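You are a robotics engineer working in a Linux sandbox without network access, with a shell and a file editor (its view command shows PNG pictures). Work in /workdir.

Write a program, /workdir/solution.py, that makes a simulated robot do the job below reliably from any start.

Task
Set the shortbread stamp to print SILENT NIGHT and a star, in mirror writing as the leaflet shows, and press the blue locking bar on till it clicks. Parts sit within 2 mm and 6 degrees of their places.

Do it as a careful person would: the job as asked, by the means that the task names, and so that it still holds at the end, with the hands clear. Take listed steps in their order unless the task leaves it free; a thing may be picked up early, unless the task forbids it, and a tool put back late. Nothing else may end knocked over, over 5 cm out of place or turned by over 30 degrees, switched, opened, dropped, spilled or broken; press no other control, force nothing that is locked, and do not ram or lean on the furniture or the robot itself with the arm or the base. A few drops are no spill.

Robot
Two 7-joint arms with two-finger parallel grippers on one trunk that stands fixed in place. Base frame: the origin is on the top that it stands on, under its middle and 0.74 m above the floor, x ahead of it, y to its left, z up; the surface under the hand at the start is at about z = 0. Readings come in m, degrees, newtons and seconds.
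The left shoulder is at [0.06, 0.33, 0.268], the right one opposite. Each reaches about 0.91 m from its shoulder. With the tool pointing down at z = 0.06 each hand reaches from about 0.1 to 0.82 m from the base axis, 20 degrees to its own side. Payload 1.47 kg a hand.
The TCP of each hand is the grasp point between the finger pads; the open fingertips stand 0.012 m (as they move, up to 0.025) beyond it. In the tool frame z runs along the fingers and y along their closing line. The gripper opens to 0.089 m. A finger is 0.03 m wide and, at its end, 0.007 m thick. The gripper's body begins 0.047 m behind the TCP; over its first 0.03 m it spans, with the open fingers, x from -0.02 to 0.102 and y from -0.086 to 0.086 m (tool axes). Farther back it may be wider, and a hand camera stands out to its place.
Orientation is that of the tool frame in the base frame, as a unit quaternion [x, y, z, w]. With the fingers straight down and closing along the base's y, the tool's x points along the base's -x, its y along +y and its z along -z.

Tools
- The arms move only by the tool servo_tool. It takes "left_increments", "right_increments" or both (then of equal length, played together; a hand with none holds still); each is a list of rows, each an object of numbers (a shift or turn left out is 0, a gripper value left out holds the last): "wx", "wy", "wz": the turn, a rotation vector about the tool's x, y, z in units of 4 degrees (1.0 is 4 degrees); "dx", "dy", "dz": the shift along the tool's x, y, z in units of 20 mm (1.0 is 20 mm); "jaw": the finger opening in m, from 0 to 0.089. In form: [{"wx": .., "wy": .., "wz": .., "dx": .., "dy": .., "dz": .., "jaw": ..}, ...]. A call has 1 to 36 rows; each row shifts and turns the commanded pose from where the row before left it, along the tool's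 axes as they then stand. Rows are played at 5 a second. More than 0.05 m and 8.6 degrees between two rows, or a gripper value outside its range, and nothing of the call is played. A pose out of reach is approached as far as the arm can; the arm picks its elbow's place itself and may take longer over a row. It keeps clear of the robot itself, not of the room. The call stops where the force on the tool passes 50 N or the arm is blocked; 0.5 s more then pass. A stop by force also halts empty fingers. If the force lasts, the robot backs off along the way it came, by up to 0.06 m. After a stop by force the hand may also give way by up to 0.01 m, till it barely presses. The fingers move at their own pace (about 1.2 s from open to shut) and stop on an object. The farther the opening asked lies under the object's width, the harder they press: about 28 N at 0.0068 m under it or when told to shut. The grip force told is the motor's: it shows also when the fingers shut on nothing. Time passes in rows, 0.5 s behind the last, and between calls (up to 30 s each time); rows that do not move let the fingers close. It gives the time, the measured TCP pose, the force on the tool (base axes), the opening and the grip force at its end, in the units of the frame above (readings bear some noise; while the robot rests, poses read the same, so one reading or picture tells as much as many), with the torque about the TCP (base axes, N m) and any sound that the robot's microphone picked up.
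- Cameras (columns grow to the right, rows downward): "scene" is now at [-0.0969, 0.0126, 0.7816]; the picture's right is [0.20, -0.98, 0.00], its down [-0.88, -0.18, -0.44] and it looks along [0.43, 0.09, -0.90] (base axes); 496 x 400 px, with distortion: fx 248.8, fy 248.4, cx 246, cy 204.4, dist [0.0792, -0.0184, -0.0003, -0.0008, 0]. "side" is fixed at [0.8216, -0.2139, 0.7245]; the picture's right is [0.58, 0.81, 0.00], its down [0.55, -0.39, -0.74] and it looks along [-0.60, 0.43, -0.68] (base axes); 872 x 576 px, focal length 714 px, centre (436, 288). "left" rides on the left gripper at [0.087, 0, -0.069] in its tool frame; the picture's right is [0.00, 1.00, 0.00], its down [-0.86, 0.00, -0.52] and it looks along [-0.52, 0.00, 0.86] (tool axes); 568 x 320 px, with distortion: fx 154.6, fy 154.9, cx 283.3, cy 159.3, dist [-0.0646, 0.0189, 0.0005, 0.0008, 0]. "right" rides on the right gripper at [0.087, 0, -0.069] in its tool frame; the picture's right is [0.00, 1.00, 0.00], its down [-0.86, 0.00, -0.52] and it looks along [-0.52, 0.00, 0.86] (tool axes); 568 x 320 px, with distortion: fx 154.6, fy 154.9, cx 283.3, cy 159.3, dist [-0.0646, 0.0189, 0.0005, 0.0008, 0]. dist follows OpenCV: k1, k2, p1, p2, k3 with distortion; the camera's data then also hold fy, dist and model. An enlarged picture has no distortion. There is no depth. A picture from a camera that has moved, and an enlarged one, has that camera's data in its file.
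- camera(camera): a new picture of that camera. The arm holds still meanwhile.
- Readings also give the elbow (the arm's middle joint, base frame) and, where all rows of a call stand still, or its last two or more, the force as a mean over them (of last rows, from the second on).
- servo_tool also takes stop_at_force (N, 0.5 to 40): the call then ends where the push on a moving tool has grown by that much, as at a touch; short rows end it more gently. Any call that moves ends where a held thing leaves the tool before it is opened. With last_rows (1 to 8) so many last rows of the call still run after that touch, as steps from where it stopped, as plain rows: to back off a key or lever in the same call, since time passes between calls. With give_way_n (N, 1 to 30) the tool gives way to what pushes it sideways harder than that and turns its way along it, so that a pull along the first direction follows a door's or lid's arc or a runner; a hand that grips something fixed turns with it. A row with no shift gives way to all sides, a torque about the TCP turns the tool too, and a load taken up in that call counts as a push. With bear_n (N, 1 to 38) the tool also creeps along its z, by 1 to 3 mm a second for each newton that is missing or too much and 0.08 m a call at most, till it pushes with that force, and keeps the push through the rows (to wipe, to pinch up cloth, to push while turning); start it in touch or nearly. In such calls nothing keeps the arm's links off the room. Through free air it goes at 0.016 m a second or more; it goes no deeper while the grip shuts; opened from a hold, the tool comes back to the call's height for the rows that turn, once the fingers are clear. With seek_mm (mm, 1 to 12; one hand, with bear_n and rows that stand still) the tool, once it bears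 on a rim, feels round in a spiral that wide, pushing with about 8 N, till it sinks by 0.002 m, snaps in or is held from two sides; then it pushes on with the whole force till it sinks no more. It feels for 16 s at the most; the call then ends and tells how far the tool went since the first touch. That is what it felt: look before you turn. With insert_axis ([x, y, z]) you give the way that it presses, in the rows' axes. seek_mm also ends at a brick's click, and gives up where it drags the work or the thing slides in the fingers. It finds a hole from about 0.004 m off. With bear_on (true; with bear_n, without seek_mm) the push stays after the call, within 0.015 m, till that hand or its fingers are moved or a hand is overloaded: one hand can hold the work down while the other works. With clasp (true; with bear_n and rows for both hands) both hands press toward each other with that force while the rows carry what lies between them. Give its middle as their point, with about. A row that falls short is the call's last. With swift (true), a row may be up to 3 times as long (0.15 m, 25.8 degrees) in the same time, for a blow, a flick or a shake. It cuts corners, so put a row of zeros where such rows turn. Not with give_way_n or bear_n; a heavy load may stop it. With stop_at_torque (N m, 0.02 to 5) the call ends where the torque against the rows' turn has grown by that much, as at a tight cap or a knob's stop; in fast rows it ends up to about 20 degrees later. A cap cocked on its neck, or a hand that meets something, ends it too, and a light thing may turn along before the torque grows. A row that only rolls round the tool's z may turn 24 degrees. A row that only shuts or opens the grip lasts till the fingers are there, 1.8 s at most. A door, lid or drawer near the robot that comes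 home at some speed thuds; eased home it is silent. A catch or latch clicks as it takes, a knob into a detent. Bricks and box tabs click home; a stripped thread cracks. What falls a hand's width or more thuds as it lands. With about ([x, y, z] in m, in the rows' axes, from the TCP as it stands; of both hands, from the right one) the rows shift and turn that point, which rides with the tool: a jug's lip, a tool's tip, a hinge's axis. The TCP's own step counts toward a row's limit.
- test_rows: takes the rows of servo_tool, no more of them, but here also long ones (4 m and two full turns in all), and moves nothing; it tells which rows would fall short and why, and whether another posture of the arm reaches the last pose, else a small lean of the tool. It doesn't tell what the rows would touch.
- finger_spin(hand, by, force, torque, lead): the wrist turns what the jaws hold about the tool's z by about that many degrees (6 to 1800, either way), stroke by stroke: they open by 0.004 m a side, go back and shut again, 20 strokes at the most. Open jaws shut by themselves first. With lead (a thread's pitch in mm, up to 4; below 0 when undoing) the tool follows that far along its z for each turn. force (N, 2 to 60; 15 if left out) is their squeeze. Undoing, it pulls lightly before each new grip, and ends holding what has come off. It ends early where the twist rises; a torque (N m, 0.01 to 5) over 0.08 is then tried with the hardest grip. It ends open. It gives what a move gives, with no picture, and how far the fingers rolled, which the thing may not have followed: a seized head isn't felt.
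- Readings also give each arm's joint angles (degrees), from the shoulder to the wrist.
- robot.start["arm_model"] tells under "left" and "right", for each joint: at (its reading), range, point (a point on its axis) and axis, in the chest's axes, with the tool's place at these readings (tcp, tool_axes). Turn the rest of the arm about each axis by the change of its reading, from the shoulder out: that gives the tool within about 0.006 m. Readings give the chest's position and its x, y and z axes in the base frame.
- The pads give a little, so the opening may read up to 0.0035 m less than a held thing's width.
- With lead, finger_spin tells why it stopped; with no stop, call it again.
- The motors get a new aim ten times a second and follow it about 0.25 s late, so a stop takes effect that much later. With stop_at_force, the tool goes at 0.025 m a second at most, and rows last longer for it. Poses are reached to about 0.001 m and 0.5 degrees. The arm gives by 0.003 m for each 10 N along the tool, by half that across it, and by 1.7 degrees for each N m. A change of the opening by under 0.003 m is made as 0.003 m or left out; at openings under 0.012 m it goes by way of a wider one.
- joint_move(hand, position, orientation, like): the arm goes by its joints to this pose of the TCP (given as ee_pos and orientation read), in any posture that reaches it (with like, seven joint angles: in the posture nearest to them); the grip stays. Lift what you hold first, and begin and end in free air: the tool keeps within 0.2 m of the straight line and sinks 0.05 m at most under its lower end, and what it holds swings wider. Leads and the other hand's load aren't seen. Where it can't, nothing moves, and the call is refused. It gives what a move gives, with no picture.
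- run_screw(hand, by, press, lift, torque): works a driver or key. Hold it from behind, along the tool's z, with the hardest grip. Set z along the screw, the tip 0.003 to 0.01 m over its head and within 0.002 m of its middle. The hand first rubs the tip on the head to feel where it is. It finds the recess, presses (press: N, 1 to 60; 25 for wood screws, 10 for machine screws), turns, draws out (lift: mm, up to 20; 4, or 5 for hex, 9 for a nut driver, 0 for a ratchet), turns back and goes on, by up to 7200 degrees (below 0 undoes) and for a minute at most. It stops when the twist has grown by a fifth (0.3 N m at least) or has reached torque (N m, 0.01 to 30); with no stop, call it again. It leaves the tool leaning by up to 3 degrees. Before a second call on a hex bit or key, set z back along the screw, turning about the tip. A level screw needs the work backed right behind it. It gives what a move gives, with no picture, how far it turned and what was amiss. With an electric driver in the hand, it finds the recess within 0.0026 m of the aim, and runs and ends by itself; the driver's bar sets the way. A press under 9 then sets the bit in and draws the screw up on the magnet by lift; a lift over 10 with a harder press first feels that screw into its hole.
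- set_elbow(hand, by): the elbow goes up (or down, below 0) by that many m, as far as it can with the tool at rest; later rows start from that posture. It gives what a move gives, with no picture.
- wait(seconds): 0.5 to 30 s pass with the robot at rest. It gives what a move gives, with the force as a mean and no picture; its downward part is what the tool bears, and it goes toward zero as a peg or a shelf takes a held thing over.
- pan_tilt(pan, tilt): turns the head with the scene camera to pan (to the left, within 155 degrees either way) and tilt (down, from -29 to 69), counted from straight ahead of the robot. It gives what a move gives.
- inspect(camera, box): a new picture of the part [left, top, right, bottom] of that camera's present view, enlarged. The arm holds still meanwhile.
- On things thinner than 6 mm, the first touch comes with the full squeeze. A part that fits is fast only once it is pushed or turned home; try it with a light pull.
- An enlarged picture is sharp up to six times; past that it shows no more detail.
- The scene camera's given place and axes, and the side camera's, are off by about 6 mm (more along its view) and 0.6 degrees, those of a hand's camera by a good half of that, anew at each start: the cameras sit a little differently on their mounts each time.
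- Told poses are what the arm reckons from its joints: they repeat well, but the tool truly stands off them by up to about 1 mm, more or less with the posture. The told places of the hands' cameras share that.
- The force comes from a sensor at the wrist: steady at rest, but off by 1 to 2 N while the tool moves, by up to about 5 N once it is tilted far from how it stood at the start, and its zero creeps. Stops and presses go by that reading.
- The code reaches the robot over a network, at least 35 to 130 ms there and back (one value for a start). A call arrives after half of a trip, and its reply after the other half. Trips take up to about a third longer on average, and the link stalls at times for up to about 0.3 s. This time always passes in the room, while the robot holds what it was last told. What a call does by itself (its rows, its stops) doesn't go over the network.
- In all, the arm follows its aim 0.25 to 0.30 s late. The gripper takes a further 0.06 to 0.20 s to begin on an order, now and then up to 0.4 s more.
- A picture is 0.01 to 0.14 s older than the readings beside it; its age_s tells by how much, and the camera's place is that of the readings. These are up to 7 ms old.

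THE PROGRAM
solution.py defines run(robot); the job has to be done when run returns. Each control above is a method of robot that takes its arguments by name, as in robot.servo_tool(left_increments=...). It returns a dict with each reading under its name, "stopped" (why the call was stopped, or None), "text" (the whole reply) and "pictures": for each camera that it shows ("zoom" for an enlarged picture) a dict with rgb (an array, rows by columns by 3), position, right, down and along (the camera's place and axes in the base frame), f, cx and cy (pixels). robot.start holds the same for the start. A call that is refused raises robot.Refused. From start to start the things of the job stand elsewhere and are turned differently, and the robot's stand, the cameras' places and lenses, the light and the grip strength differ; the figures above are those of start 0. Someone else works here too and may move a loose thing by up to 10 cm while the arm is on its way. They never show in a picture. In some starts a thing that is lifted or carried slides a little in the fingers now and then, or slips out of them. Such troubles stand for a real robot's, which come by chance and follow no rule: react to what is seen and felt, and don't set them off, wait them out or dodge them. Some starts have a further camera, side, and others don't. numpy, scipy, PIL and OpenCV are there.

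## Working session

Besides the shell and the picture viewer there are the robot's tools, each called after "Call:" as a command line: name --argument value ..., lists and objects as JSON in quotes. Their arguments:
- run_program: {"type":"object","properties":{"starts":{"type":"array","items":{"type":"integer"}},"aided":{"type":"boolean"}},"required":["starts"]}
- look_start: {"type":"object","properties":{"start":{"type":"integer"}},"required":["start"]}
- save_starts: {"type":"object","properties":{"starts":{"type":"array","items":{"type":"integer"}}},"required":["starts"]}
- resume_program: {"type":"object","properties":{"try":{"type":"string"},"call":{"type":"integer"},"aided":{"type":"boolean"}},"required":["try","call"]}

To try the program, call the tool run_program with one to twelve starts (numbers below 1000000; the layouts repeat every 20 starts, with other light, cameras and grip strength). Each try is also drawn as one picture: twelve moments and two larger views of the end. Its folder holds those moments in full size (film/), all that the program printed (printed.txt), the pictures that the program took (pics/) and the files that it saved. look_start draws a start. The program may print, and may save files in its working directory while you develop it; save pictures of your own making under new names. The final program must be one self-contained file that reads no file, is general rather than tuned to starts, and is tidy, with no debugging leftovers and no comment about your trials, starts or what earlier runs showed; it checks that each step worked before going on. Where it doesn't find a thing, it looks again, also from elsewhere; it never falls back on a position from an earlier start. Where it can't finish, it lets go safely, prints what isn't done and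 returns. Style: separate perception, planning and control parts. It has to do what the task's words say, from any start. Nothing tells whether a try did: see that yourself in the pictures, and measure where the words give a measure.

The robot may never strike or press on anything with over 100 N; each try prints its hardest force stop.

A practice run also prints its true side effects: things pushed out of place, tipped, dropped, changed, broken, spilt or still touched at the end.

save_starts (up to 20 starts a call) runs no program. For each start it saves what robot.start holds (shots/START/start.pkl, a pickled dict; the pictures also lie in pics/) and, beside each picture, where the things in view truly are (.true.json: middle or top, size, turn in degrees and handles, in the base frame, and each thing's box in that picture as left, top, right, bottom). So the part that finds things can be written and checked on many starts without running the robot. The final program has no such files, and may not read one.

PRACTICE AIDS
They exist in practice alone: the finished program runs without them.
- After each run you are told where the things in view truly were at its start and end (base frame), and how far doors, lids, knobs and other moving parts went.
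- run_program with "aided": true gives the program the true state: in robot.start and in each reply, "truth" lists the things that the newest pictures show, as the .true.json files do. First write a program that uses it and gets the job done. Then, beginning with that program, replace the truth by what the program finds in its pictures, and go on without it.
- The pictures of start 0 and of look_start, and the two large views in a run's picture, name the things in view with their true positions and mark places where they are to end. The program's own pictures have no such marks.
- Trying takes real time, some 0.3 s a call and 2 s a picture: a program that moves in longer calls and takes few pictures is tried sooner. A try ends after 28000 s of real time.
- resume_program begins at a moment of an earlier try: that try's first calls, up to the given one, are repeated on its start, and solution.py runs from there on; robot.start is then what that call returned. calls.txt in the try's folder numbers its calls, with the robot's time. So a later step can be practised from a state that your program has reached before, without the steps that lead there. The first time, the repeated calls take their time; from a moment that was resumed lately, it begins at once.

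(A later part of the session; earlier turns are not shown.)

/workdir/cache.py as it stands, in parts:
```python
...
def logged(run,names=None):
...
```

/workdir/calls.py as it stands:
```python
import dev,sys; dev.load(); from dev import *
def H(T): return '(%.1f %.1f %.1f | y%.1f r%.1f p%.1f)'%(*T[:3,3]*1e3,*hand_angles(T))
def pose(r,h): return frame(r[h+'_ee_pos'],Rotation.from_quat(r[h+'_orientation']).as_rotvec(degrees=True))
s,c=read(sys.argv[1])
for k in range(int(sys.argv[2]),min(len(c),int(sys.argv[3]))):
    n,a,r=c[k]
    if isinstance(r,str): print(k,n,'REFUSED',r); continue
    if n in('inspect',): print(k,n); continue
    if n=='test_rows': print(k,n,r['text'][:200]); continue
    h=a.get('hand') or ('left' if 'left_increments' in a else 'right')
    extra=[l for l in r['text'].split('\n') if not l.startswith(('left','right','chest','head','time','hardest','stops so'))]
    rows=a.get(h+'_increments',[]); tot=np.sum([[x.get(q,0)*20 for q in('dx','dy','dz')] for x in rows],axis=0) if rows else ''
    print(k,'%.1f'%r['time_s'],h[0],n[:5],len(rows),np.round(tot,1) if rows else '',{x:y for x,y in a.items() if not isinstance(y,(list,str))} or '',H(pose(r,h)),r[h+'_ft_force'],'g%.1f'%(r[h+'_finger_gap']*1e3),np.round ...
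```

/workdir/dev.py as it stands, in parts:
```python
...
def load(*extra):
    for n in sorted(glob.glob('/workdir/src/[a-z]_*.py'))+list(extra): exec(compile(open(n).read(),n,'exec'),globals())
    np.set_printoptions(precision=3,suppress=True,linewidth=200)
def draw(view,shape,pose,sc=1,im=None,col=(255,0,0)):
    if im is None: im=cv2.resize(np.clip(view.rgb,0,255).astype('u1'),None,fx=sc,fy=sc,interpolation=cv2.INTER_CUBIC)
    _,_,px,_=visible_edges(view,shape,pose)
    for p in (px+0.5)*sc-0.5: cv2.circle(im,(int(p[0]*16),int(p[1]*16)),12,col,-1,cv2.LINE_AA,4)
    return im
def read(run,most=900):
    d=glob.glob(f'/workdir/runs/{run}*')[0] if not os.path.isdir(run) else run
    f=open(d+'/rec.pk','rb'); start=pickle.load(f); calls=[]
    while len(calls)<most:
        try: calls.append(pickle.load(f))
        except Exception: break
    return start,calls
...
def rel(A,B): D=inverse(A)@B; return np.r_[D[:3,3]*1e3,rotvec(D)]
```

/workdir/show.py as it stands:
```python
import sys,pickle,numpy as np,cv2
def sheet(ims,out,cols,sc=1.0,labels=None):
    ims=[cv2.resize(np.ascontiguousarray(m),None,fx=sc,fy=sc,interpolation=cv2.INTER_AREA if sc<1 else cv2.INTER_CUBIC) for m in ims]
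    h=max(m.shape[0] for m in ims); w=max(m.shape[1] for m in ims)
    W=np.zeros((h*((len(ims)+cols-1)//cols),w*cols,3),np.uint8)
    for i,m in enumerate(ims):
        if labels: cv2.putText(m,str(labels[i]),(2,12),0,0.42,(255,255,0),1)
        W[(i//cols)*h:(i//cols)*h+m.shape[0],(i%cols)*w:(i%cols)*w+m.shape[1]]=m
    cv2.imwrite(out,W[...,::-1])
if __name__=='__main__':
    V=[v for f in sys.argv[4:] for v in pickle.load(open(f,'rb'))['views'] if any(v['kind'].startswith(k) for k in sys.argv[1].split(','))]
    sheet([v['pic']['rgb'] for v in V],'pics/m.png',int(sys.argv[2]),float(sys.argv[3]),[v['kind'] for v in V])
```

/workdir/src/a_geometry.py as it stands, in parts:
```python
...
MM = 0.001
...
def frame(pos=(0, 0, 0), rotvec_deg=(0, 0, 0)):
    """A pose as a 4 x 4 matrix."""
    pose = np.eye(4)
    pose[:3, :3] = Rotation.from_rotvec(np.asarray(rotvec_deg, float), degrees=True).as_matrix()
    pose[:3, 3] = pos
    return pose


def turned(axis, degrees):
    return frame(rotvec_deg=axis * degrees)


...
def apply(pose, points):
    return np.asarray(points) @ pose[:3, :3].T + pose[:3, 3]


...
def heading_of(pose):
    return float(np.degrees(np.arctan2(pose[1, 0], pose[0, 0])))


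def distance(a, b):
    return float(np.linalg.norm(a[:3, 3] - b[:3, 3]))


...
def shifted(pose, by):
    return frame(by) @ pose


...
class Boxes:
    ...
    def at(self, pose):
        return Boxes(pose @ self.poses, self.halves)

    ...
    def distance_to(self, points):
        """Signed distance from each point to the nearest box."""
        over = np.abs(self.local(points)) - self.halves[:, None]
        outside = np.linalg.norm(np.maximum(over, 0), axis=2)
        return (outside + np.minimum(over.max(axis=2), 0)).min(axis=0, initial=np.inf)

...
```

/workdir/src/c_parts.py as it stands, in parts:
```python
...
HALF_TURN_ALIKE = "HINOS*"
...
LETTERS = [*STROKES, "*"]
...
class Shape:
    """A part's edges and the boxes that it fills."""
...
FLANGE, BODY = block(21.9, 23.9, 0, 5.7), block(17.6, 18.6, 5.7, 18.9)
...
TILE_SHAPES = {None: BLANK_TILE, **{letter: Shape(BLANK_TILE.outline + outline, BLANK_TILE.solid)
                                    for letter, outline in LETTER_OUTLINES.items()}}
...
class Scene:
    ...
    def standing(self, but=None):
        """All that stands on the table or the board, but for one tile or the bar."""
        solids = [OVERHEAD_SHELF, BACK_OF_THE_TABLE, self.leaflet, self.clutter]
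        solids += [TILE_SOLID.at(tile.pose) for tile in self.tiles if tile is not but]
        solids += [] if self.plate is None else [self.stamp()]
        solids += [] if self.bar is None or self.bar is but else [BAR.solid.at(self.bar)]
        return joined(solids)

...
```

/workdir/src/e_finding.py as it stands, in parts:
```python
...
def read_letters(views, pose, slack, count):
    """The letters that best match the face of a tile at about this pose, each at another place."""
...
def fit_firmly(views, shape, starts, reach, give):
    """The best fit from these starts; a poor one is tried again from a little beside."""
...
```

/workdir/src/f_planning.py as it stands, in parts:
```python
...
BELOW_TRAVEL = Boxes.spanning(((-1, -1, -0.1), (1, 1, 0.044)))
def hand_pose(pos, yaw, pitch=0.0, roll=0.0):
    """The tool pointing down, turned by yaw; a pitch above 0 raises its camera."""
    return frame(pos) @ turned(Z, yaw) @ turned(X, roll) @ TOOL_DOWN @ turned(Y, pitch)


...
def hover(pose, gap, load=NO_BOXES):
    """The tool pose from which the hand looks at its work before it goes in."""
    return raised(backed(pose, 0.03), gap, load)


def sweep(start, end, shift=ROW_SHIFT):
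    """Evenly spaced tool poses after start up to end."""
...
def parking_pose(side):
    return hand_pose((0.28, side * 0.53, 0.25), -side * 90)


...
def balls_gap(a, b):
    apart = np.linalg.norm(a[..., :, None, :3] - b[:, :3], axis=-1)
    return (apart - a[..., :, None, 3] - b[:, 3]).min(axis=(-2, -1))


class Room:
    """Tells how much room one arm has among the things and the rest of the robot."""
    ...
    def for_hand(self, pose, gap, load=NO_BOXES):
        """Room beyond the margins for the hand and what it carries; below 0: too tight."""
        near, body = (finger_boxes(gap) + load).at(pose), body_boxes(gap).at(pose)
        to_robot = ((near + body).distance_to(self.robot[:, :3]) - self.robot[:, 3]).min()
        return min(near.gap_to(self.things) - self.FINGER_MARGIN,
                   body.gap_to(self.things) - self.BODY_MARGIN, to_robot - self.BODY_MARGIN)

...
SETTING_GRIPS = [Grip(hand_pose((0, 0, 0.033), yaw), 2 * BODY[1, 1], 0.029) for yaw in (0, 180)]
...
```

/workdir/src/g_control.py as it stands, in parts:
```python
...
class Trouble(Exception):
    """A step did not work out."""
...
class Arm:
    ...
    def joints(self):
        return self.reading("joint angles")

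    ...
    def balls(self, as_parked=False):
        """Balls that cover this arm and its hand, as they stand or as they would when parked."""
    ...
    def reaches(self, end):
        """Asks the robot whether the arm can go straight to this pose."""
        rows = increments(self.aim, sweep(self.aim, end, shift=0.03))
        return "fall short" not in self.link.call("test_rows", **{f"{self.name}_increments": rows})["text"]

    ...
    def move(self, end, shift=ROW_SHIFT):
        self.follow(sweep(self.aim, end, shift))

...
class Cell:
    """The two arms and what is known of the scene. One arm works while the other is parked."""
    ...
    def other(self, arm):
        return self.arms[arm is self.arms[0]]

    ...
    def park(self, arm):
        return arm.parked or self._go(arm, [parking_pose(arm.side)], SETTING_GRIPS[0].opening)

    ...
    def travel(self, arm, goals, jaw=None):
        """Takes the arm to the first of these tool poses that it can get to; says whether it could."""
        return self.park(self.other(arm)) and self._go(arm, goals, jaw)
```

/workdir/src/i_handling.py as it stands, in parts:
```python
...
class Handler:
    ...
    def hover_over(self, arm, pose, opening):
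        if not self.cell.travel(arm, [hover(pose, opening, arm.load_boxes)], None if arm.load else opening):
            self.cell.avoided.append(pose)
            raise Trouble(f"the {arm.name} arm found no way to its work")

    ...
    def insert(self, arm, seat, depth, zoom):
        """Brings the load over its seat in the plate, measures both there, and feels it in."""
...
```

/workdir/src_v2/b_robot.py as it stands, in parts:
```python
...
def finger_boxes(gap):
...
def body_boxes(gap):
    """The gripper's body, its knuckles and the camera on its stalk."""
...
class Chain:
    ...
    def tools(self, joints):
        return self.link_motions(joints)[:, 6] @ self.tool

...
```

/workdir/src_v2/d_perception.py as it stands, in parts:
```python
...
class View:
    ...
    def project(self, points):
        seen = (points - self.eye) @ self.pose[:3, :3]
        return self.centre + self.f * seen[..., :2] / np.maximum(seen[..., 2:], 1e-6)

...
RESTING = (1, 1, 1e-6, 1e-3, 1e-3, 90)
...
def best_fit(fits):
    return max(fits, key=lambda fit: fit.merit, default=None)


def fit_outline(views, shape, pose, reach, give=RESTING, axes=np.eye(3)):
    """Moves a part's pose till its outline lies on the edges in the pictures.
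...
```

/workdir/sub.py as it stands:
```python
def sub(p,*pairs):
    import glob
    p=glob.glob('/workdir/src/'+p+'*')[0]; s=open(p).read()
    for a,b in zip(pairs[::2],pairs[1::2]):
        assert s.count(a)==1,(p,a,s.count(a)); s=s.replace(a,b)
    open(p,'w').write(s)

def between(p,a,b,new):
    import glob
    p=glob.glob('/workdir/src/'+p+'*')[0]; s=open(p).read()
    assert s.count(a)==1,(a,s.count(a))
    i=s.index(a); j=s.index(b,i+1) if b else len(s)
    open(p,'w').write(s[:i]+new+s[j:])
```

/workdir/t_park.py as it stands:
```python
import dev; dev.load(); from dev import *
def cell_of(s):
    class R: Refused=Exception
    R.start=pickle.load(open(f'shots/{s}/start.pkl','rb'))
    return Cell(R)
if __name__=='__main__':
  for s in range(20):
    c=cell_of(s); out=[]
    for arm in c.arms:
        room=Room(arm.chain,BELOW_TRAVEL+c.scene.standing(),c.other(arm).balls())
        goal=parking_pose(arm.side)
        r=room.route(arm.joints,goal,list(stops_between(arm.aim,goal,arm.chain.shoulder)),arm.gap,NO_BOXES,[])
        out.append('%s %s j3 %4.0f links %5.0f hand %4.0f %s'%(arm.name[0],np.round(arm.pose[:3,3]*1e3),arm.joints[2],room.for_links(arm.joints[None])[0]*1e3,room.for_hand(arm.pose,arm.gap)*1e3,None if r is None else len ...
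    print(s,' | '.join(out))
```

```bash
cd /workdir && sed -i 's/for s in range(20):/for s in sorted(int(d) for d in os.listdir("shots") if int(d)>=20):/' t_park.py && python3 t_park.py; grep -v -e feel_toward -e track_held -e feel_in /tmp/t6.txt; echo; grep -v -e feel_toward -e track_held -e feel_in /tmp/t7.txt
```

```text
20 r [463.   6. 320.] j3   10 links    -5 hand   44 2 | l [392. 398. 354.] j3   22 links    16 hand   44 1
21 r [ 513. -356.  284.] j3  108 links    24 hand   21 None | l [453.  95. 269.] j3    3 links    51 hand   44 1
22 r [ 423. -268.  292.] j3  -54 links    38 hand   44 1 | l [364. 144. 327.] j3  -24 links    52 hand   44 1
23 r [453. -96. 253.] j3    4 links    65 hand   44 2 | l [407. 221. 304.] j3  -47 links    37 hand   44 1
24 r [384. -77. 326.] j3   -5 links    37 hand   44 1 | l [397. 237. 331.] j3  -46 links    24 hand   44 1
26 r [ 377. -268.  312.] j3  -42 links    51 hand   44 1 | l [383.  81. 289.] j3    1 links    63 hand   44 1
27 r [ 478. -357.  299.] j3   51 links    19 hand   44 1 | l [380.  98. 306.] j3  -11 links    53 hand   44 1
28 r [463.  -8. 302.] j3   12 links    12 hand   44 2 | l [403. 351. 283.] j3  -49 links    57 hand   44 1
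30 r [ 426. -182.  263.] j3  -51 links    64 hand   44 1 | l [439. 147. 262.] j3  -13 links    65 hand   44 1
31 r [ 436. -156.  272.] j3  -51 links    51 hand   44 1 | l [373. 274. 358.] j3  -35 links    32 hand   44 1
32 r [ 437. -153.  261.] j3  -52 links    61 hand   44 1 | l [414. 206. 306.] j3  -16 links    31 hand   44 1
34 r [463.  13. 283.] j3   13 links    29 hand   44 2 | l [372. 368. 335.] j3   22 links    41 hand   44 1
35 r [ 446. -120.  259.] j3   -8 links    64 hand   44 2 | l [400. 233. 285.] j3  -17 links    56 hand   44 1
36 r [ 425. -182.  307.] j3  -49 links    26 hand   44 1 | l [358. 157. 320.] j3  -24 links    60 hand   44 1
37 r [ 403. -227.  308.] j3  -45 links    36 hand   44 1 | l [379. 101. 358.] j3   -6 links    26 hand   44 1
38 r [ 297. -652.  284.] j3   32 links   123 hand   44 1 | l [493.  75. 273.] j3   19 links    36 hand   34 2
39 r [ 364. -145.  354.] j3  -21 links    42 hand   44 1 | l [413. 210. 286.] j3  -16 links    50 hand   44 1
45 r [ 419. -196.  307.] j3  -48 links    29 hand   44 1 | l [372. 119. 304.] j3  -22 links    59 hand   44 1
49 r [ 430. -409.  272.] j3   40 links    58 hand   44 1 | l [462. -27. 294.] j3   12 links    18 hand   44 2
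53 r [460.  50. 266.] j3    6 links    45 hand   44 2 | l [391. 456. 313.] j3   11 links    40 hand   44 1
 16   35s fit_mount n4 rms 0.16
 33   60s fit_mount n4 rms 0.11
 40   67s find_bar (384 -49 17.1 | h88 t1)
 40   67s find_tiles *EGHIIJNOSTY doubtful [(313, -419), (160, 119), (151, 212)] clutter 4
 44   81s study_tile [151. 213.  22.] -> None (154 215 8.4 | h-93 t41)
 51   93s study_tile [ 314. -419.   22.] -> None (318 -417 12.7 | h56 t102)
 53   99s track_tile S (310 -344 10.0 | h111 t0) [-0.6 -0.1  0.5]
 71  123s track_tile E (388 166 10.0 | h-0 t0) [0.  1.8 0.7]
 87  141s track_tile I (235 139 10.0 | h37 t0) [-0.4  0.8  0.4]
104  161s track_tile T (159 120 10.0 | h75 t0) [-0.6  0.3 -0. ]
118  180s is_seated T NO
118  180s >>> Trouble: tile T is not seen to sit in its pocket.
138  197s find_bar (384 -49 17.3 | h88 t1)
138  197s find_tiles *GHIJNOTY doubtful [(151, 211), (314, -410)] clutter 4
142  211s study_tile [ 315. -410.   22.] -> None
144  220s study_tile [ 315. -410.   22.] -> None (318 -417 11.9 | h-124 t100)
149  233s study_tile [152. 212.  22.] -> None (152 215 6.9 | h-3 t37)
149  233s turning_move None (152 215 6.9 | h-3 t37) pick (145 214 43 | y-2 r2 p23) w19 down (256 210 47 | y60 r0 p50) tile (251 202 11.9 | h60 t10)
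151  242s track_tile None (152 215 6.9 | h-3 t37) None
151  242s >>> Trouble: a tile is not where it was.
170  259s find_bar (384 -49 16.2 | h88 t2)
170  259s find_tiles *GHIJNOTY doubtful [(151, 212), (313, -419)] clutter 4
174  272s study_tile [ 314. -419.   22.] -> None (318 -417 11.7 | h-125 t98)
179  282s study_tile [151. 213.  22.] -> None (152 215 6.6 | h-3 t35)
179  282s turning_move None (152 215 6.6 | h-3 t35) pick (146 215 43 | y-2 r1 p25) w19 down (256 210 47 | y60 r0 p50) tile (251 202 11.9 | h60 t10)
181  289s track_tile None (152 215 6.6 | h-3 t35) [ 0.   0.1 -0.4]
195  310s track_tile L (251 202 10.0 | h60 t0) [0.7 0.4 0.4]
211  332s turning_move N (189 -371 10.0 | h42 t0) pick (191 -369 48 | y42 r-0 p30) w19 down (298 -351 50 | y30 r0 p20) tile (302 -349 11.9 | h30 t10)
214  341s track_tile N (189 -371 10.0 | h42 t0) [-1.5 -0.1 -0.4]
228  357s track_tile N (302 -349 10.0 | h30 t0) None
228  357s >>> Trouble: a tile is not where it was.
248  375s find_bar (384 -49 17.6 | h88 t1)
248  375s find_tiles *GHIJNOTY doubtful [(313, -418)] clutter 3
254  394s study_tile [ 314. -419.   22.] -> None (318 -417 11.7 | h-124 t99)
256  399s track_tile N (303 -348 10.0 | h29 t0) None
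256  399s >>> Trouble: a tile is not where it was.
276  417s find_bar (384 -49 17.1 | h88 t1)
276  417s find_tiles *GHIJNOTY doubtful [(314, -410)] clutter 3
282  436s study_tile [ 315. -410.   22.] -> None
284  446s study_tile [ 315. -410.   22.] -> None (318 -417 12.2 | h-124 t101)
286  453s track_tile N (302 -348 10.0 | h29 t0) [ 0.5 -0.1  0.8]
303  476s track_tile G (294 -254 10.0 | h-61 t0) [-0.2 -0.1  0.9]
321  500s track_tile H (321 220 10.0 | h154 t0) [ 0.9 -0.9 -0.6]
337  523s track_tile T (331 119 10.0 | h87 t0) [0.9 0.8 0.8]
355  550s track_tile I (237 269 10.0 | h86 t0) [0.6 1.3 0.1]
369  567s turning_move None (318 -417 12.2 | h-124 t101) pick (304 -439 33 | y57 r-0 p-11) w19 down (348 -336 47 | y60 r0 p60) tile (343 -346 15.5 | h60 t30)
371  570s track_tile None (318 -417 12.2 | h-124 t101) [ 0.1 -0.3  0. ]
386  589s track_tile N (345 -343 10.0 | h60 t0) [ 0.2 -0.3 -0.2]
400  605s turning_move * (195 -324 10.0 | h163 t0) pick (197 -317 48 | y73 r0 p30) w18 down (301 -338 51 | y60 r0 p20) tile (301 -338 12.1 | h150 t10)
403  611s track_tile * (195 -324 10.0 | h163 t0) [0.3 1.4 0.1]
403  611s turning_move * (194 -325 10.0 | h163 t0) pick (196 -326 48 | y163 r0 p-30) w19 down (298 -339 50 | y150 r0 p-20) tile (302 -341 11.9 | h150 t10)
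405  620s track_tile * (194 -325 10.0 | h163 t0) [-0.  -1.2  0.2]
419  638s track_tile * (302 -341 10.0 | h-30 t0) [ 0.2  0.2 -0. ]
440  663s track_bar s0.83 n241 (384 -49 17.1 | h88 t1) [-0.1  0.4  0.5  1.5 -0.2  0. ]
460  696s >>> The stamp is set and its bar has clicked home.

 16   34s fit_mount n4 rms 0.26
 33   59s fit_mount n4 rms 0.14
 40   66s find_bar (405 -114 31.3 | h99 t3)
 40   66s find_tiles GIIJNOSTTY doubtful [(178, -243), (140, -158), (169, 201), (435, 48), (141, 129)] clutter 2
 46   83s study_tile [142. 129.  22.] -> None (148 131 12.9 | h-81 t101)
 54   96s study_tile [ 140. -158.   22.] -> None (145 -162 12.9 | h63 t101)
 58  102s track_tile S (430 -304 10.0 | h46 t0) [0.3 0.  0. ]
 74  120s track_tile T (362 16 10.0 | h-113 t0) [-1.2  1.7 -0.1]
 91  140s track_tile E (437 49 10.0 | h64 t0) [ 0.5 -1.3  0.4]
 95  147s track_tile I (384 201 10.0 | h11 t0) [0.8 1.3 0.2]
113  172s swing_to r REFUSED from (310 60 160 | y180 r0 p-0) to (169 204 85 | y-136 r-0 p0)
114  172s reaches r NO to (169 204 85 | y-136 r-0 p0) 
116  175s swing_to r REFUSED from (310 60 280 | y180 r0 p-0) to (169 204 85 | y-136 r-0 p0)
117  175s reaches r NO to (169 204 85 | y-136 r-0 p0) 
119  176s swing_to r REFUSED from (310 -120 280 | y180 r0 p-0) to (169 204 85 | y-136 r-0 p0)
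120  176s reaches r NO to (169 204 85 | y-136 r-0 p0) 
122  178s swing_to r REFUSED from (310 -120 160 | y180 r0 p-0) to (169 204 85 | y-136 r-0 p0)
123  178s reaches r NO to (169 204 85 | y-136 r-0 p0) 
125  180s swing_to r REFUSED from (310 -320 160 | y180 r0 p-0) to (169 204 85 | y-136 r-0 p0)
126  180s reaches r NO to (169 204 85 | y-136 r-0 p0) 
128  182s swing_to r REFUSED from (310 -320 280 | y180 r0 p-0) to (169 204 85 | y-136 r-0 p0)
129  182s reaches r NO to (169 204 85 | y-136 r-0 p0) 
129  182s _go right FAILED from (310 -320 280 | y180 r0 p-0) j7 2 to (169 204 85 | y-136 r-0 p0)
129  182s >>> Trouble: the right arm found no way to its work.
149  199s find_bar (409 -116 16.1 | h99 t4)
149  199s find_tiles GIJNOTY doubtful [(178, -243), (139, -157), (170, 201), (435, 47), (141, 129)] clutter 2
155  215s study_tile [142. 129.  22.] -> None (148 131 12.9 | h-81 t101)
163  228s study_tile [ 140. -157.   22.] -> None (145 -162 12.9 | h63 t101)
167  237s track_tile E (438 49 10.0 | h63 t0) [-0.7 -1.1  0.7]
182  257s swing_to r REFUSED from (286 -39 85 | y-90 r0 p-0) to (169 204 85 | y44 r0 p-0)
183  257s reaches r NO to (169 204 85 | y44 r0 p-0) 
185  258s swing_to r REFUSED from (286 -39 160 | y-90 r0 p-0) to (169 204 85 | y44 r0 p-0)
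186  258s reaches r NO to (169 204 85 | y44 r0 p-0) 
188  260s swing_to r REFUSED from (286 -39 280 | y-90 r0 p-0) to (169 204 85 | y44 r0 p-0)
189  260s reaches r NO to (169 204 85 | y44 r0 p-0) 
191  263s swing_to r REFUSED from (310 60 160 | y180 r0 p-0) to (169 204 85 | y44 r0 p-0)
193  265s swing_to r REFUSED from (310 -120 160 | y180 r0 p-0) to (169 204 85 | y44 r0 p-0)
195  266s swing_to r REFUSED from (310 -120 280 | y180 r0 p-0) to (169 204 85 | y44 r0 p-0)
197  268s swing_to r REFUSED from (310 -320 280 | y180 r0 p-0) to (169 204 85 | y44 r0 p-0)
199  270s swing_to r REFUSED from (310 -320 160 | y180 r0 p-0) to (169 204 85 | y44 r0 p-0)
199  270s _go right FAILED from (310 -320 160 | y180 r0 p-0) j7 2 to (169 204 85 | y44 r0 p-0)
199  270s >>> Trouble: the right arm found no way to its work.
218  285s find_bar (405 -114 30.8 | h99 t1)
218  285s find_tiles GIJNOTY doubtful [(178, -244), (140, -158), (169, 202), (141, 129)] clutter 2
224  300s study_tile [142. 130.  22.] -> None (148 131 13.0 | h-80 t101)
229  310s study_tile [ 140. -158.   22.] -> None (146 -162 12.9 | h63 t101)
231  314s turning_move N (177 -245 10.0 | h36 t0) pick (192 -234 41 | y-144 r0 p-15) w19 down (352 -283 46 | y-150 r0 p-5) tile (342 -289 11.9 | h30 t10)
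233  320s track_tile N (177 -245 10.0 | h36 t0) [-0.1  0.2 -0. ]
247  336s track_tile N (343 -288 10.0 | h30 t0) [0.3 0.3 0.3]
262  356s turning_move L (168 204 10.0 | h44 t0) pick (168 205 46 | y134 r-0 p-15) w18 down (297 205 48 | y120 r0 p-5) tile (301 198 12.1 | h30 t10)
265  364s track_tile L (168 204 10.0 | h44 t0) [-0.6 -0.3 -0.1]
279  382s track_tile L (301 199 10.0 | h30 t0) [ 0.1  0.3 -0.1]
296  403s track_tile I (233 143 10.0 | h48 t0) [-0.5  0.2  0.3]
312  422s track_tile T (241 87 10.0 | h113 t0) [-0.4 -0.3 -0.2]
326  441s is_seated T NO
326  441s >>> Trouble: tile T is not seen to sit in its pocket.
346  459s find_bar (405 -114 30.4 | h99 t2)
346  459s find_tiles GJNOY doubtful [(141, 129), (139, -158)] clutter 2
350  472s study_tile [ 140. -159.   22.] -> None (145 -162 12.9 | h63 t101)
355  487s study_tile [142. 129.  22.] -> None (148 131 12.8 | h-80 t101)
358  496s track_tile G (285 -253 10.0 | h142 t0) [ 0.6 -0.2 -0. ]
373  515s turning_move None (145 -162 12.9 | h63 t101) pick (127 -152 34 | y-27 r-0 p-26) w22 down (309 -265 42 | y-60 r0 p45) tile (303 -254 16.0 | h30 t30)
379  525s track_tile None (145 -162 12.9 | h63 t101) [ 0.8 -0.  -0.2]
395  547s track_tile * (303 -256 10.0 | h-150 t0) [-0.   0.4 -0.1]
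409  564s turning_move None (148 131 12.8 | h-80 t101) pick (127 128 34 | y10 r-0 p-26) w22 down (315 139 42 | y30 r0 p45) tile (304 133 16.0 | h-60 t30)
414  573s track_tile None (148 131 12.8 | h-80 t101) [0.4 0.1 0.1]
429  594s track_tile H (306 134 10.0 | h120 t0) [-0.3 -0.8 -0.1]
444  614s turning_move N (273 -360 10.0 | h96 t0) pick (273 -363 45 | y-84 r0 p15) w19 down (320 -363 45 | y-90 r0 p15) tile (320 -360 10.0 | h90 t0)
447  623s track_tile N (273 -360 10.0 | h96 t0) None
447  623s >>> Trouble: a tile is not where it was.
467  644s find_bar (404 -113 35.3 | h99 t6)
467  644s find_tiles JNOY doubtful [] clutter 2
467  644s turning_move N (219 -349 10.0 | h89 t0) pick (218 -349 46 | y179 r0 p-15) w18 down (314 -360 48 | y180 r0 p-5) tile (322 -360 12.1 | h90 t10)
471  662s track_tile N (219 -349 10.0 | h89 t0) [0.3 1.4 0.4]
471  662s turning_move N (218 -348 10.0 | h89 t0) pick (225 -349 47 | y179 r0 p-15) w18 down (322 -360 50 | y180 r0 p-5) tile (322 -360 12.1 | h90 t10)
473  667s track_tile N (218 -348 10.0 | h89 t0) [-0.3 -0.5  0.2]
487  684s track_tile N (321 -360 10.0 | h90 t0) [0.6 0.1 0.1]
507  709s track_bar None (404 -113 35.3 | h99 t6) 
507  709s >>> Trouble: the bar is not where it was.
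527  726s find_bar (409 -116 16.6 | h99 t3)
527  726s find_tiles JOY doubtful [] clutter 2
533  740s track_bar s0.83 n217 (409 -116 16.6 | h99 t3) [ 1.3  1.  -1.1  0.1 -1.1  0.1]
555  780s >>> The stamp is set and its bar has clicked home.
```

```bash
cd /workdir && python3 calls.py 018_start7 112 116 600; cat > /tmp/l.py <<'EOF'
import sys; sys.path.insert(0,'/workdir')
import dev; dev.load(); from dev import *
from cache import logged
for r in sys.argv[1:]: logged(r,['x'])
EOF
(python3 /tmp/l.py 018_start4 018_start7 & python3 /tmp/l.py 018_start6 017_start3; wait); ls -la runs/018_start*/log.pk; df -h /workdir | tail -1
```

```text
112 joint_move REFUSED it found no way there; nothing moved
113 test_rows right hand would fall short: row 8 (row 8: the arm would meet the other arm; short by 0.027 m and 5.0 degrees; no clear posture reaches the last pose from here; it does with the tool turned by [11.0, 
114 174.6 r joint 0   (309.8 60.0 279.5 | y179.9 r0.0 p-0.1) [0.2, 0.2, -0.1] g29.1 [47, -3, 10, 112, 1, 71, 57] 
115 joint_move REFUSED it found no way there; nothing moved
-rw-r--r-- 1 agent agent 138842686 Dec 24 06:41 runs/018_start4/log.pk
-rw-r--r-- 1 agent agent  67783858 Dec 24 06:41 runs/018_start6/log.pk
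/dev/vda        252G  5.5G   76G   7% /Traceback (most recent call last):
  File "/tmp/l.py", line 4, in <module>
    for r in sys.argv[1:]: logged(r,['x'])
                           ~~~~~~^^^^^^^^^
  File "/workdir/cache.py", line 23, in logged
    pickle.dump([(n,k,conv(a),conv(o)) for n,k,a,o in LOG if n not in('swing_to','_go','reaches','feel_toward','feel_in')],open(f,'wb'))
    ~~~~~~~~~~~^^^^^^^^^^^^^^^^^^^^^^^^^^^^^^^^^^^^^^^^^^^^^^^^^^^^^^^^^^^^^^^^^^^^^^^^^^^^^^^^^^^^^^^^^^^^^^^^^^^^^^^^^^^^^^^^^^^^^^^^^
TypeError: cannot pickle 'generator' object
Traceback (most recent call last):
  File "/tmp/l.py", line 4, in <module>
    for r in sys.argv[1:]: logged(r,['x'])
                           ~~~~~~^^^^^^^^^
  File "/workdir/cache.py", line 23, in logged
    pickle.dump([(n,k,conv(a),conv(o)) for n,k,a,o in LOG if n not in('swing_to','_go','reaches','feel_toward','feel_in')],open(f,'wb'))
    ~~~~~~~~~~~^^^^^^^^^^^^^^^^^^^^^^^^^^^^^^^^^^^^^^^^^^^^^^^^^^^^^^^^^^^^^^^^^^^^^^^^^^^^^^^^^^^^^^^^^^^^^^^^^^^^^^^^^^^^^^^^^^^^^^^^^
TypeError: cannot pickle 'generator' object
```

```bash
cd /workdir && sed -i "s/not in('swing_to','_go','reaches','feel_toward','feel_in')/not in('swing_to','_go','reaches','feel_toward','feel_in','turning_move','direct_move')/" cache.py && rm runs/018_start*/log.pk; (python3 /tmp/l.py 018_start4 018_start7 & python3 /tmp/l.py 018_start6 017_start3; wait); cat > /tmp/a.py <<'EOF'
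import sys; sys.path.insert(0,'/workdir')
import dev; dev.load(); from dev import *
for run in sorted(glob.glob('runs/01[478]_*')):
    start,calls=read(run)
    class R: Refused=Exception
    R.start=start; c=Cell(R); acc=[]; ref=[]
    for k,(n,a,r) in enumerate(calls):
        if isinstance(r,dict): c.link.readings.update(r)
        if n in('joint_move','servo_tool'):
            name=a.get('hand') or ('left' if 'left_increments' in a else 'right')
            arm=[x for x in c.arms if x.name==name][0]; ob=c.other(arm).balls()
            J=arm.joints[None] if isinstance(r,dict) else np.array([a['like']])
            T=arm.chain.tools(J)[0]
            hand=(finger_boxes(0.03)+body_boxes(0.03)).at(T)
            g=(float(balls_gap(arm.chain.balls(J),ob)[0]),float((hand.distance_to(ob[:,:3])-ob[:,3]).min()),k)
            (acc if isinstance(r,dict) else ref).append(g)
    f=lambda L:[(round(a*1e3),round(b*1e3),k) for a,b,k in L]
    print(run[5:],'accepted',f(sorted(acc)[:2]),f(sorted(acc,key=lambda g:g[1])[:1]),'refused',sorted(set((a,b) for a,b,k in f(ref)))[:4])
EOF
python3 /tmp/a.py
```

```text
014_start0 accepted [(49, 250, 57), (49, 58, 53)] [(79, 56, 125)] refused []
014_start17 accepted [(172, 179, 5), (178, 199, 26)] [(172, 179, 5)] refused [(194, 275), (228, 287), (238, 301)]
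014_start18 accepted [(76, 100, 265), (76, 100, 266)] [(100, 82, 260)] refused []
014_start9 accepted [(102, 100, 121), (103, 100, 119)] [(105, 94, 124)] refused [(417, 527)]
017_start0 accepted [(75, 73, 85), (75, 77, 81)] [(106, 65, 194)] refused []
017_start13 accepted [(63, 68, 11), (70, 116, 298)] [(63, 68, 11)] refused []
017_start2 accepted [(69, 99, 286), (69, 99, 287)] [(80, 85, 288)] refused [(344, 380), (354, 379), (381, 381), (386, 394)]
017_start3 accepted [(112, 96, 76), (112, 77, 73)] [(112, 77, 73)] refused []
018_start25 accepted [(464, 722, 0), (464, 721, 1)] [(464, 721, 1)] refused []
018_start29 accepted [(130, 98, 122), (130, 106, 120)] [(130, 98, 122)] refused [(394, 483)]
018_start33 accepted [(61, 88, 313), (61, 89, 314)] [(64, 70, 10)] refused []
018_start4 accepted [(54, 48, 304), (58, 101, 292)] [(54, 48, 304)] refused [(424, 429)]
018_start6 accepted [(49, 69, 357), (49, 69, 358)] [(62, 59, 359)] refused []
018_start7 accepted [(133, 150, 27), (158, 129, 306)] [(158, 121, 308)] refused [(47, 46)]
```

```bash
cd /workdir && cat > /tmp/p.py <<'EOF'
from sub import sub,between
sub('f_','COLUMN_MARGIN, OTHER_ARM_MARGIN = 10 * MM, 35 * MM','COLUMN_MARGIN, OTHER_ARM_MARGIN = 10 * MM, 48 * MM')
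sub('g_','''            if refused is None:
                return True
            barred.append((arm.aim, refused))
''','''            if refused is None or refused is goal and not arm.load:
                return refused is None
            barred.append((arm.aim, refused))
''','''    def park(self, arm):
        return arm.parked or self._go(arm, [parking_pose(arm.side)], SETTING_GRIPS[0].opening)
''','''    def park(self, arm):
        def gets_there():
            return self._go(arm, [parking_pose(arm.side)], SETTING_GRIPS[0].opening)

        return arm.parked or gets_there() or self.draw_back(arm) and gets_there()

    def draw_back(self, arm):
        """Draws a hand that is too far out to swing straight toward the robot; says whether it could."""
        end, room = shifted(arm.aim, (ROOMY_X - arm.aim[0, 3]) * X), self.travel_room(arm)
        free = all(room.for_hand(pose, arm.gap, arm.load_boxes) >= min(0, room.for_hand(arm.aim, arm.gap) - MM)
                   for pose in sweep(arm.aim, end, 0.01))
        if arm.aim[0, 3] < ROOMY_X + 0.01 or not (free and arm.reaches(end)):
            return False
        arm.move(end, 0.02)
        return True
''','''    def _go(self, arm, goals, jaw):
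        room = Room(arm.chain, BELOW_TRAVEL + self.scene.standing(), self.other(arm).balls())
''','''    def travel_room(self, arm):
        return Room(arm.chain, BELOW_TRAVEL + self.scene.standing(), self.other(arm).balls())

    def _go(self, arm, goals, jaw):
        room = self.travel_room(arm)
''')
sub('f_','''TRAVEL_HEIGHT = 0.060
''','''TRAVEL_HEIGHT, ROOMY_X = 0.060, 0.31
''','hand_pose((0.31, np.sign','hand_pose((ROOMY_X, np.sign')
sub('i_','''    def hover_over(self, arm, pose, opening):
        if not self.cell.travel(arm, [hover(pose, opening, arm.load_boxes)], None if arm.load else opening):
            self.cell.avoided.append(pose)
            raise Trouble(f"the {arm.name} arm found no way to its work")
''','''    def hover_over(self, arm, pose, opening):
        """Goes to the hover of a tool pose; False if an empty hand can't, so that it is planned anew."""
        if self.cell.travel(arm, [hover(pose, opening, arm.load_boxes)], None if arm.load else opening):
            return True
        self.cell.avoided.append(pose)
        if arm.load:
            raise Trouble(f"the {arm.name} arm found no way for its load")
        return False
''','''        self.hover_over(arm, tile.pose @ grip.tool, grip.opening)
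''','''        if not self.hover_over(arm, tile.pose @ grip.tool, grip.opening):
            return False
''','''        self.hover_over(arm, planned @ grip.tool, grip.opening)
''','''        if not self.hover_over(arm, planned @ grip.tool, grip.opening):
            return False
''')
EOF
python3 /tmp/p.py; ls -la runs/01[78]_start*/log.pk; cat > t_seated.py <<'EOF'
import dev; dev.load(); from dev import *
from cache import logged
ims=[];labs=[]
for run in sys.argv[1:]:
    for n,k,a,o in logged(run,['is_seated']):
        if o or len(a[0])>1: continue
        views,plate,slot=a; seat=plate@slot.seat
        reading,=read_letters(views,seat,3*MM,1)
        shape=TILE_SHAPES[slot.letter]; ap=Shape(shape.outline[shape.outline.points[:,2]>BODY[0,2]+MM],shape.solid)
        fit=best_fit(fit_outline(views,ap,shifted(seat,part*(reading.pose-seat)[:3,3]),MM) for part in (0,.5,1))
        print(run,k,slot.letter,reading.letter,'%.2f'%reading.match,rel(seat,reading.pose),'%.2f'%fit.support,rel(seat,fit.pose))
        im=draw(views[0],ap,seat,4); c=(views[0].project(apply(seat,0.015*Z))*4).astype(int)
        ims.append(im[max(c[1]-170,0):c[1]+170,max(c[0]-200,0):c[0]+200]); labs.append(f'{run} {k}')
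sheet(ims,'pics/m.png',4,1,labs)
EOF
python3 t_seated.py 018_start4 018_start6 018_start7 017_start3
```

```text
-rw-r--r-- 1 agent agent 140887441 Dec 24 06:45 runs/017_start3/log.pk
-rw-r--r-- 1 agent agent 163769907 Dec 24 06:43 runs/018_start4/log.pk
-rw-r--r-- 1 agent agent 176851538 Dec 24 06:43 runs/018_start6/log.pk
018_start4 122 E E 0.55 [  3.   0.  -0.  -0.   0. 180.] 0.87 [ 0.341 -0.04  -0.    -0.     0.    -0.104]
018_start4 191 L L 0.63 [ -1.5  -1.5  -0.   -0.    0.  -90. ] 0.86 [ 0.478 -0.23  -0.002 -0.     0.    -0.003]
018_start4 235 N * 0.70 [ -0.75   0.    -0.    -0.     0.   120.  ] 0.77 [ 0.545 -0.268  0.    -0.    -0.001 -0.34 ]
018_start6 118 T I 0.75 [-1.5  -0.75  0.   -0.    0.   -0.  ] 0.84 [-0.998 -0.129  0.     0.    -0.     0.322]
018_start7 326 T I 0.78 [-1.5 -0.   0.   0.  -0.   0. ] 0.82 [-0.646  0.3   -0.002 -0.     0.008  1.152]
017_start3 346 T L 0.60 [ 1.5   0.75 -0.   -0.   -0.   90.  ] 0.87 [-0.109  0.157 -0.001 -0.001  0.004  0.698]
```

View /workdir/pics/m.png

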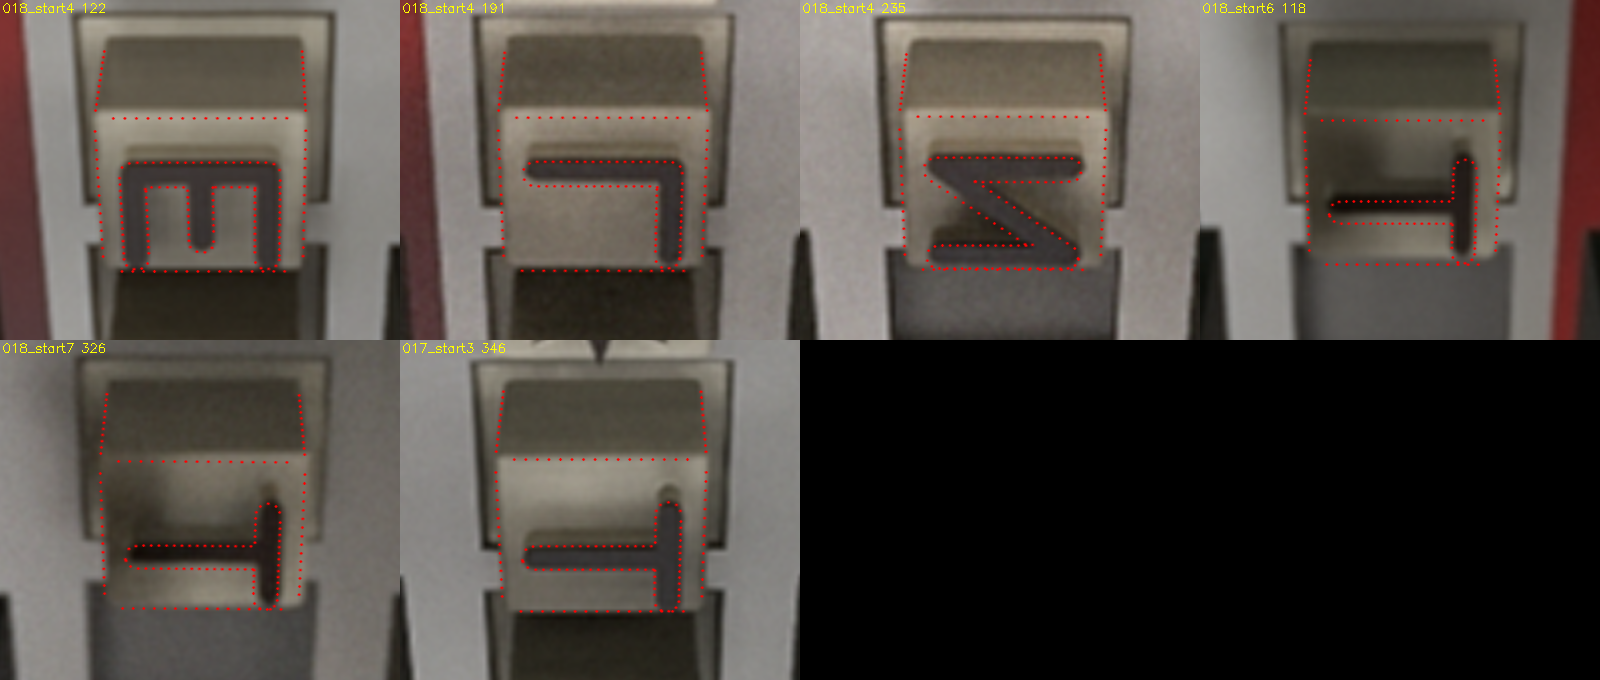

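```bash
cd /workdir && cat > t_track.py <<'EOF'
import dev; dev.load(); from dev import *
from cache import logged
ims=[];labs=[]
for run in sys.argv[1:]:
    for n,k,a,o in logged(run,['track_tile']):
        if o is not None: continue
        view,tile=a
        f=fit_firmly([view],TILE_SHAPES[tile.letter],[tile.pose],2*MM,RESTING)
        print(run,k,tile.letter,'%.2f'%f.support,rel(tile.pose,f.pose),[(r.letter,round(r.match,2),round(heading_of(r.pose))) for r in read_letters([view],frame(tile.pose[:3,3]),8*MM,3)],round(heading_of(tile.pose)))
        im=draw(view,TILE_SHAPES[tile.letter],tile.pose,1.4)
        ims.append(im); labs.append(f'{run} {k}')
sheet(ims,'pics/m.png',2,1,labs)
EOF
python3 /tmp/l.py 017_start0; python3 t_track.py 018_start6 017_start0
```

```text
018_start6 151 None 0.74 [-1.1    0.129  0.81  -0.227 -0.011 -0.307] [('L', 0.71, 180), ('L', 0.65, 0), ('L', 0.65, 98)] -3
018_start6 228 N 0.79 [-0.009  0.023 -0.     0.    -0.    -0.023] [('*', 0.65, -142), ('L', 0.63, -90), ('T', 0.59, 172)] 30
018_start6 256 N 0.81 [-0.605 -0.43  -0.     0.    -0.     0.745] [('*', 0.64, -142), ('L', 0.61, -90), ('*', 0.57, 15)] 29
017_start0 191 L 0.02 [ 0.071  0.33  -0.     0.     0.     0.495] [('L', 0.49, 68), ('L', 0.49, 150), ('Y', 0.48, -30)] -149
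```

View /workdir/pics/m.png

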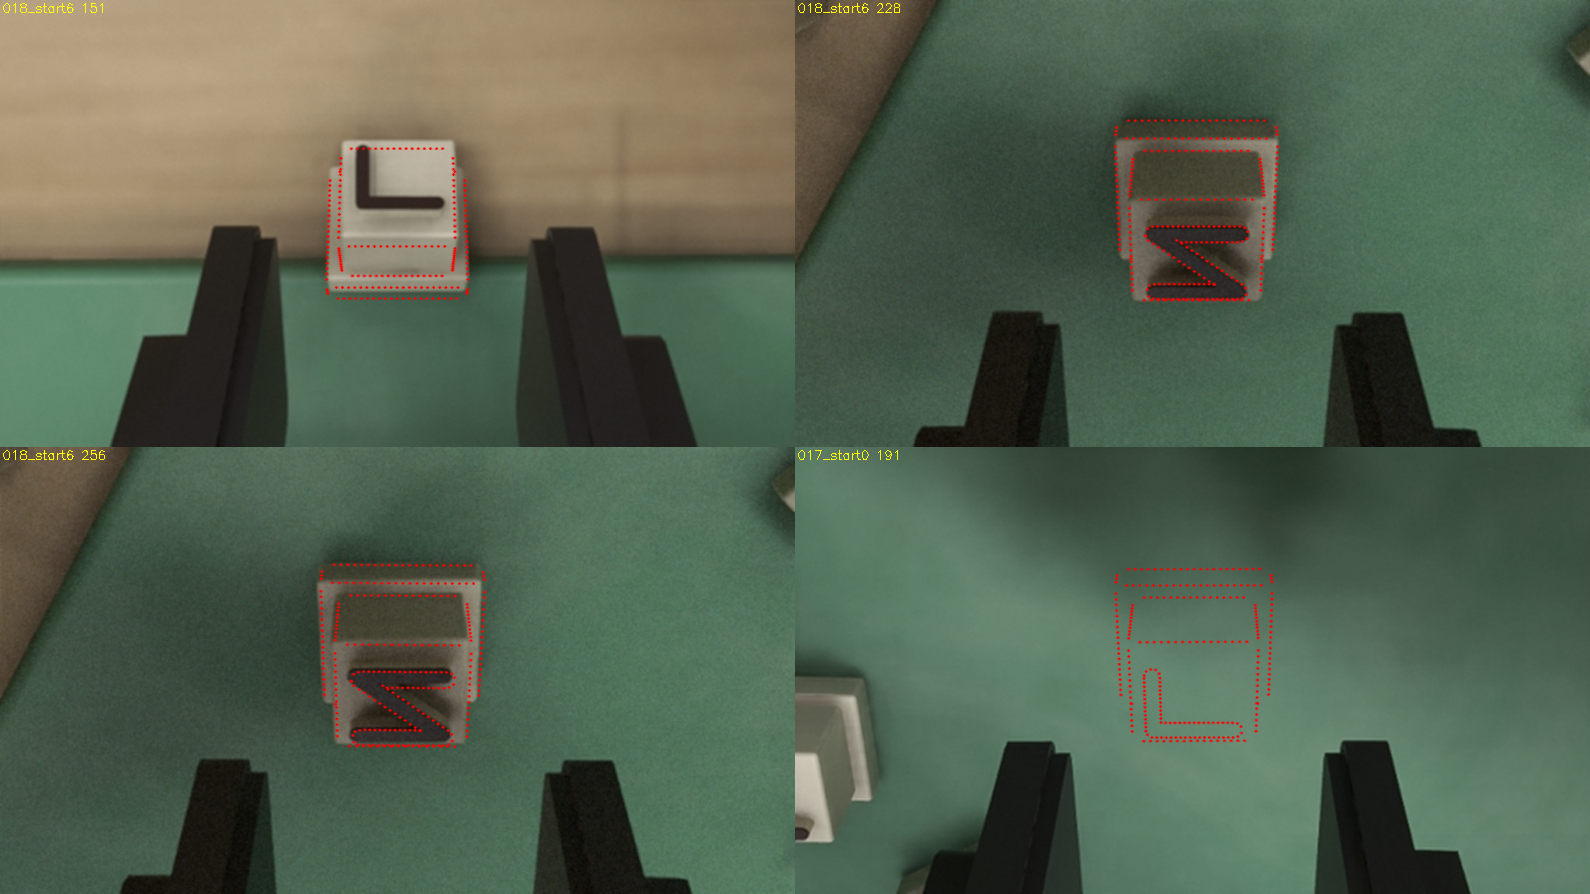

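```bash
cd /workdir && cat > /tmp/a.py <<'EOF'
import sys; sys.path.insert(0,'/workdir')
import dev; dev.load(); from dev import *
from cache import logged
R=[];W=[]
for run in ('018_start4','018_start6','017_start3','017_start0'):
    for n,k,a,o in logged(run,['track_tile']):
        view,tile=a
        if not(tile.upright and tile.letter): continue
        f=fit_firmly([view],TILE_SHAPES[tile.letter],[tile.pose],2*MM,RESTING)
        if f.support<0.3: continue
        w=[(fit_outline([view],TILE_SHAPES[l],f.pose@turned(Z,t),MM).support,l,t) for l in LETTERS for t in (0,180) if l!=tile.letter or (t and l not in HALF_TURN_ALIKE)]
        R.append((round(f.support,2),tile.letter,run,k,None if o is None else round(distance(o,f.pose)*1e3,1))); W.append((round(max(w)[0],2),round(f.support,2),tile.letter,*max(w)[1:]))
print(len(R),sorted(R)[:10]); print(max(r[-1] or 0 for r in R)); print(sorted(W)[::-1][:12]); print(sorted(W,key=lambda w:w[1]-w[0])[:8])
EOF
python3 /tmp/a.py
```

```text
62 [(0.77, 'L', '017_start0', 225, 0.0), (0.78, '*', '018_start6', 419, 0.0), (0.79, '*', '018_start6', 403, 0.0), (0.79, '*', '018_start6', 405, 0.0), (0.79, 'L', '018_start4', 177, 0.0), (0.79, 'N', '018_start6', 228, None), (0.8, 'I', '017_start0', 379, 0.0), (0.8, 'N', '018_start6', 214, 0.0), (0.81, 'I', '017_start0', 393, 0.0), (0.81, 'I', '017_start3', 265, 0.0)]
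0
[(0.85, 0.87, 'E', 'L', 0), (0.84, 0.89, 'G', 'O', 0), (0.84, 0.83, 'E', 'L', 0), (0.82, 0.9, 'H', 'N', 0), (0.82, 0.89, 'I', 'T', 180), (0.82, 0.89, 'I', 'T', 180), (0.82, 0.89, 'H', 'N', 0), (0.81, 0.88, 'T', 'I', 180), (0.81, 0.88, 'I', 'T', 180), (0.81, 0.87, 'I', 'T', 0), (0.8, 0.88, 'N', 'H', 180), (0.8, 0.87, 'N', 'H', 0)]
[(0.84, 0.83, 'E', 'L', 0), (0.85, 0.87, 'E', 'L', 0), (0.79, 0.82, 'E', 'L', 0), (0.79, 0.82, 'T', 'Y', 0), (0.79, 0.82, 'E', 'L', 0), (0.77, 0.81, 'N', 'H', 180), (0.77, 0.82, 'G', 'O', 180), (0.79, 0.84, 'T', 'I', 180)]
```

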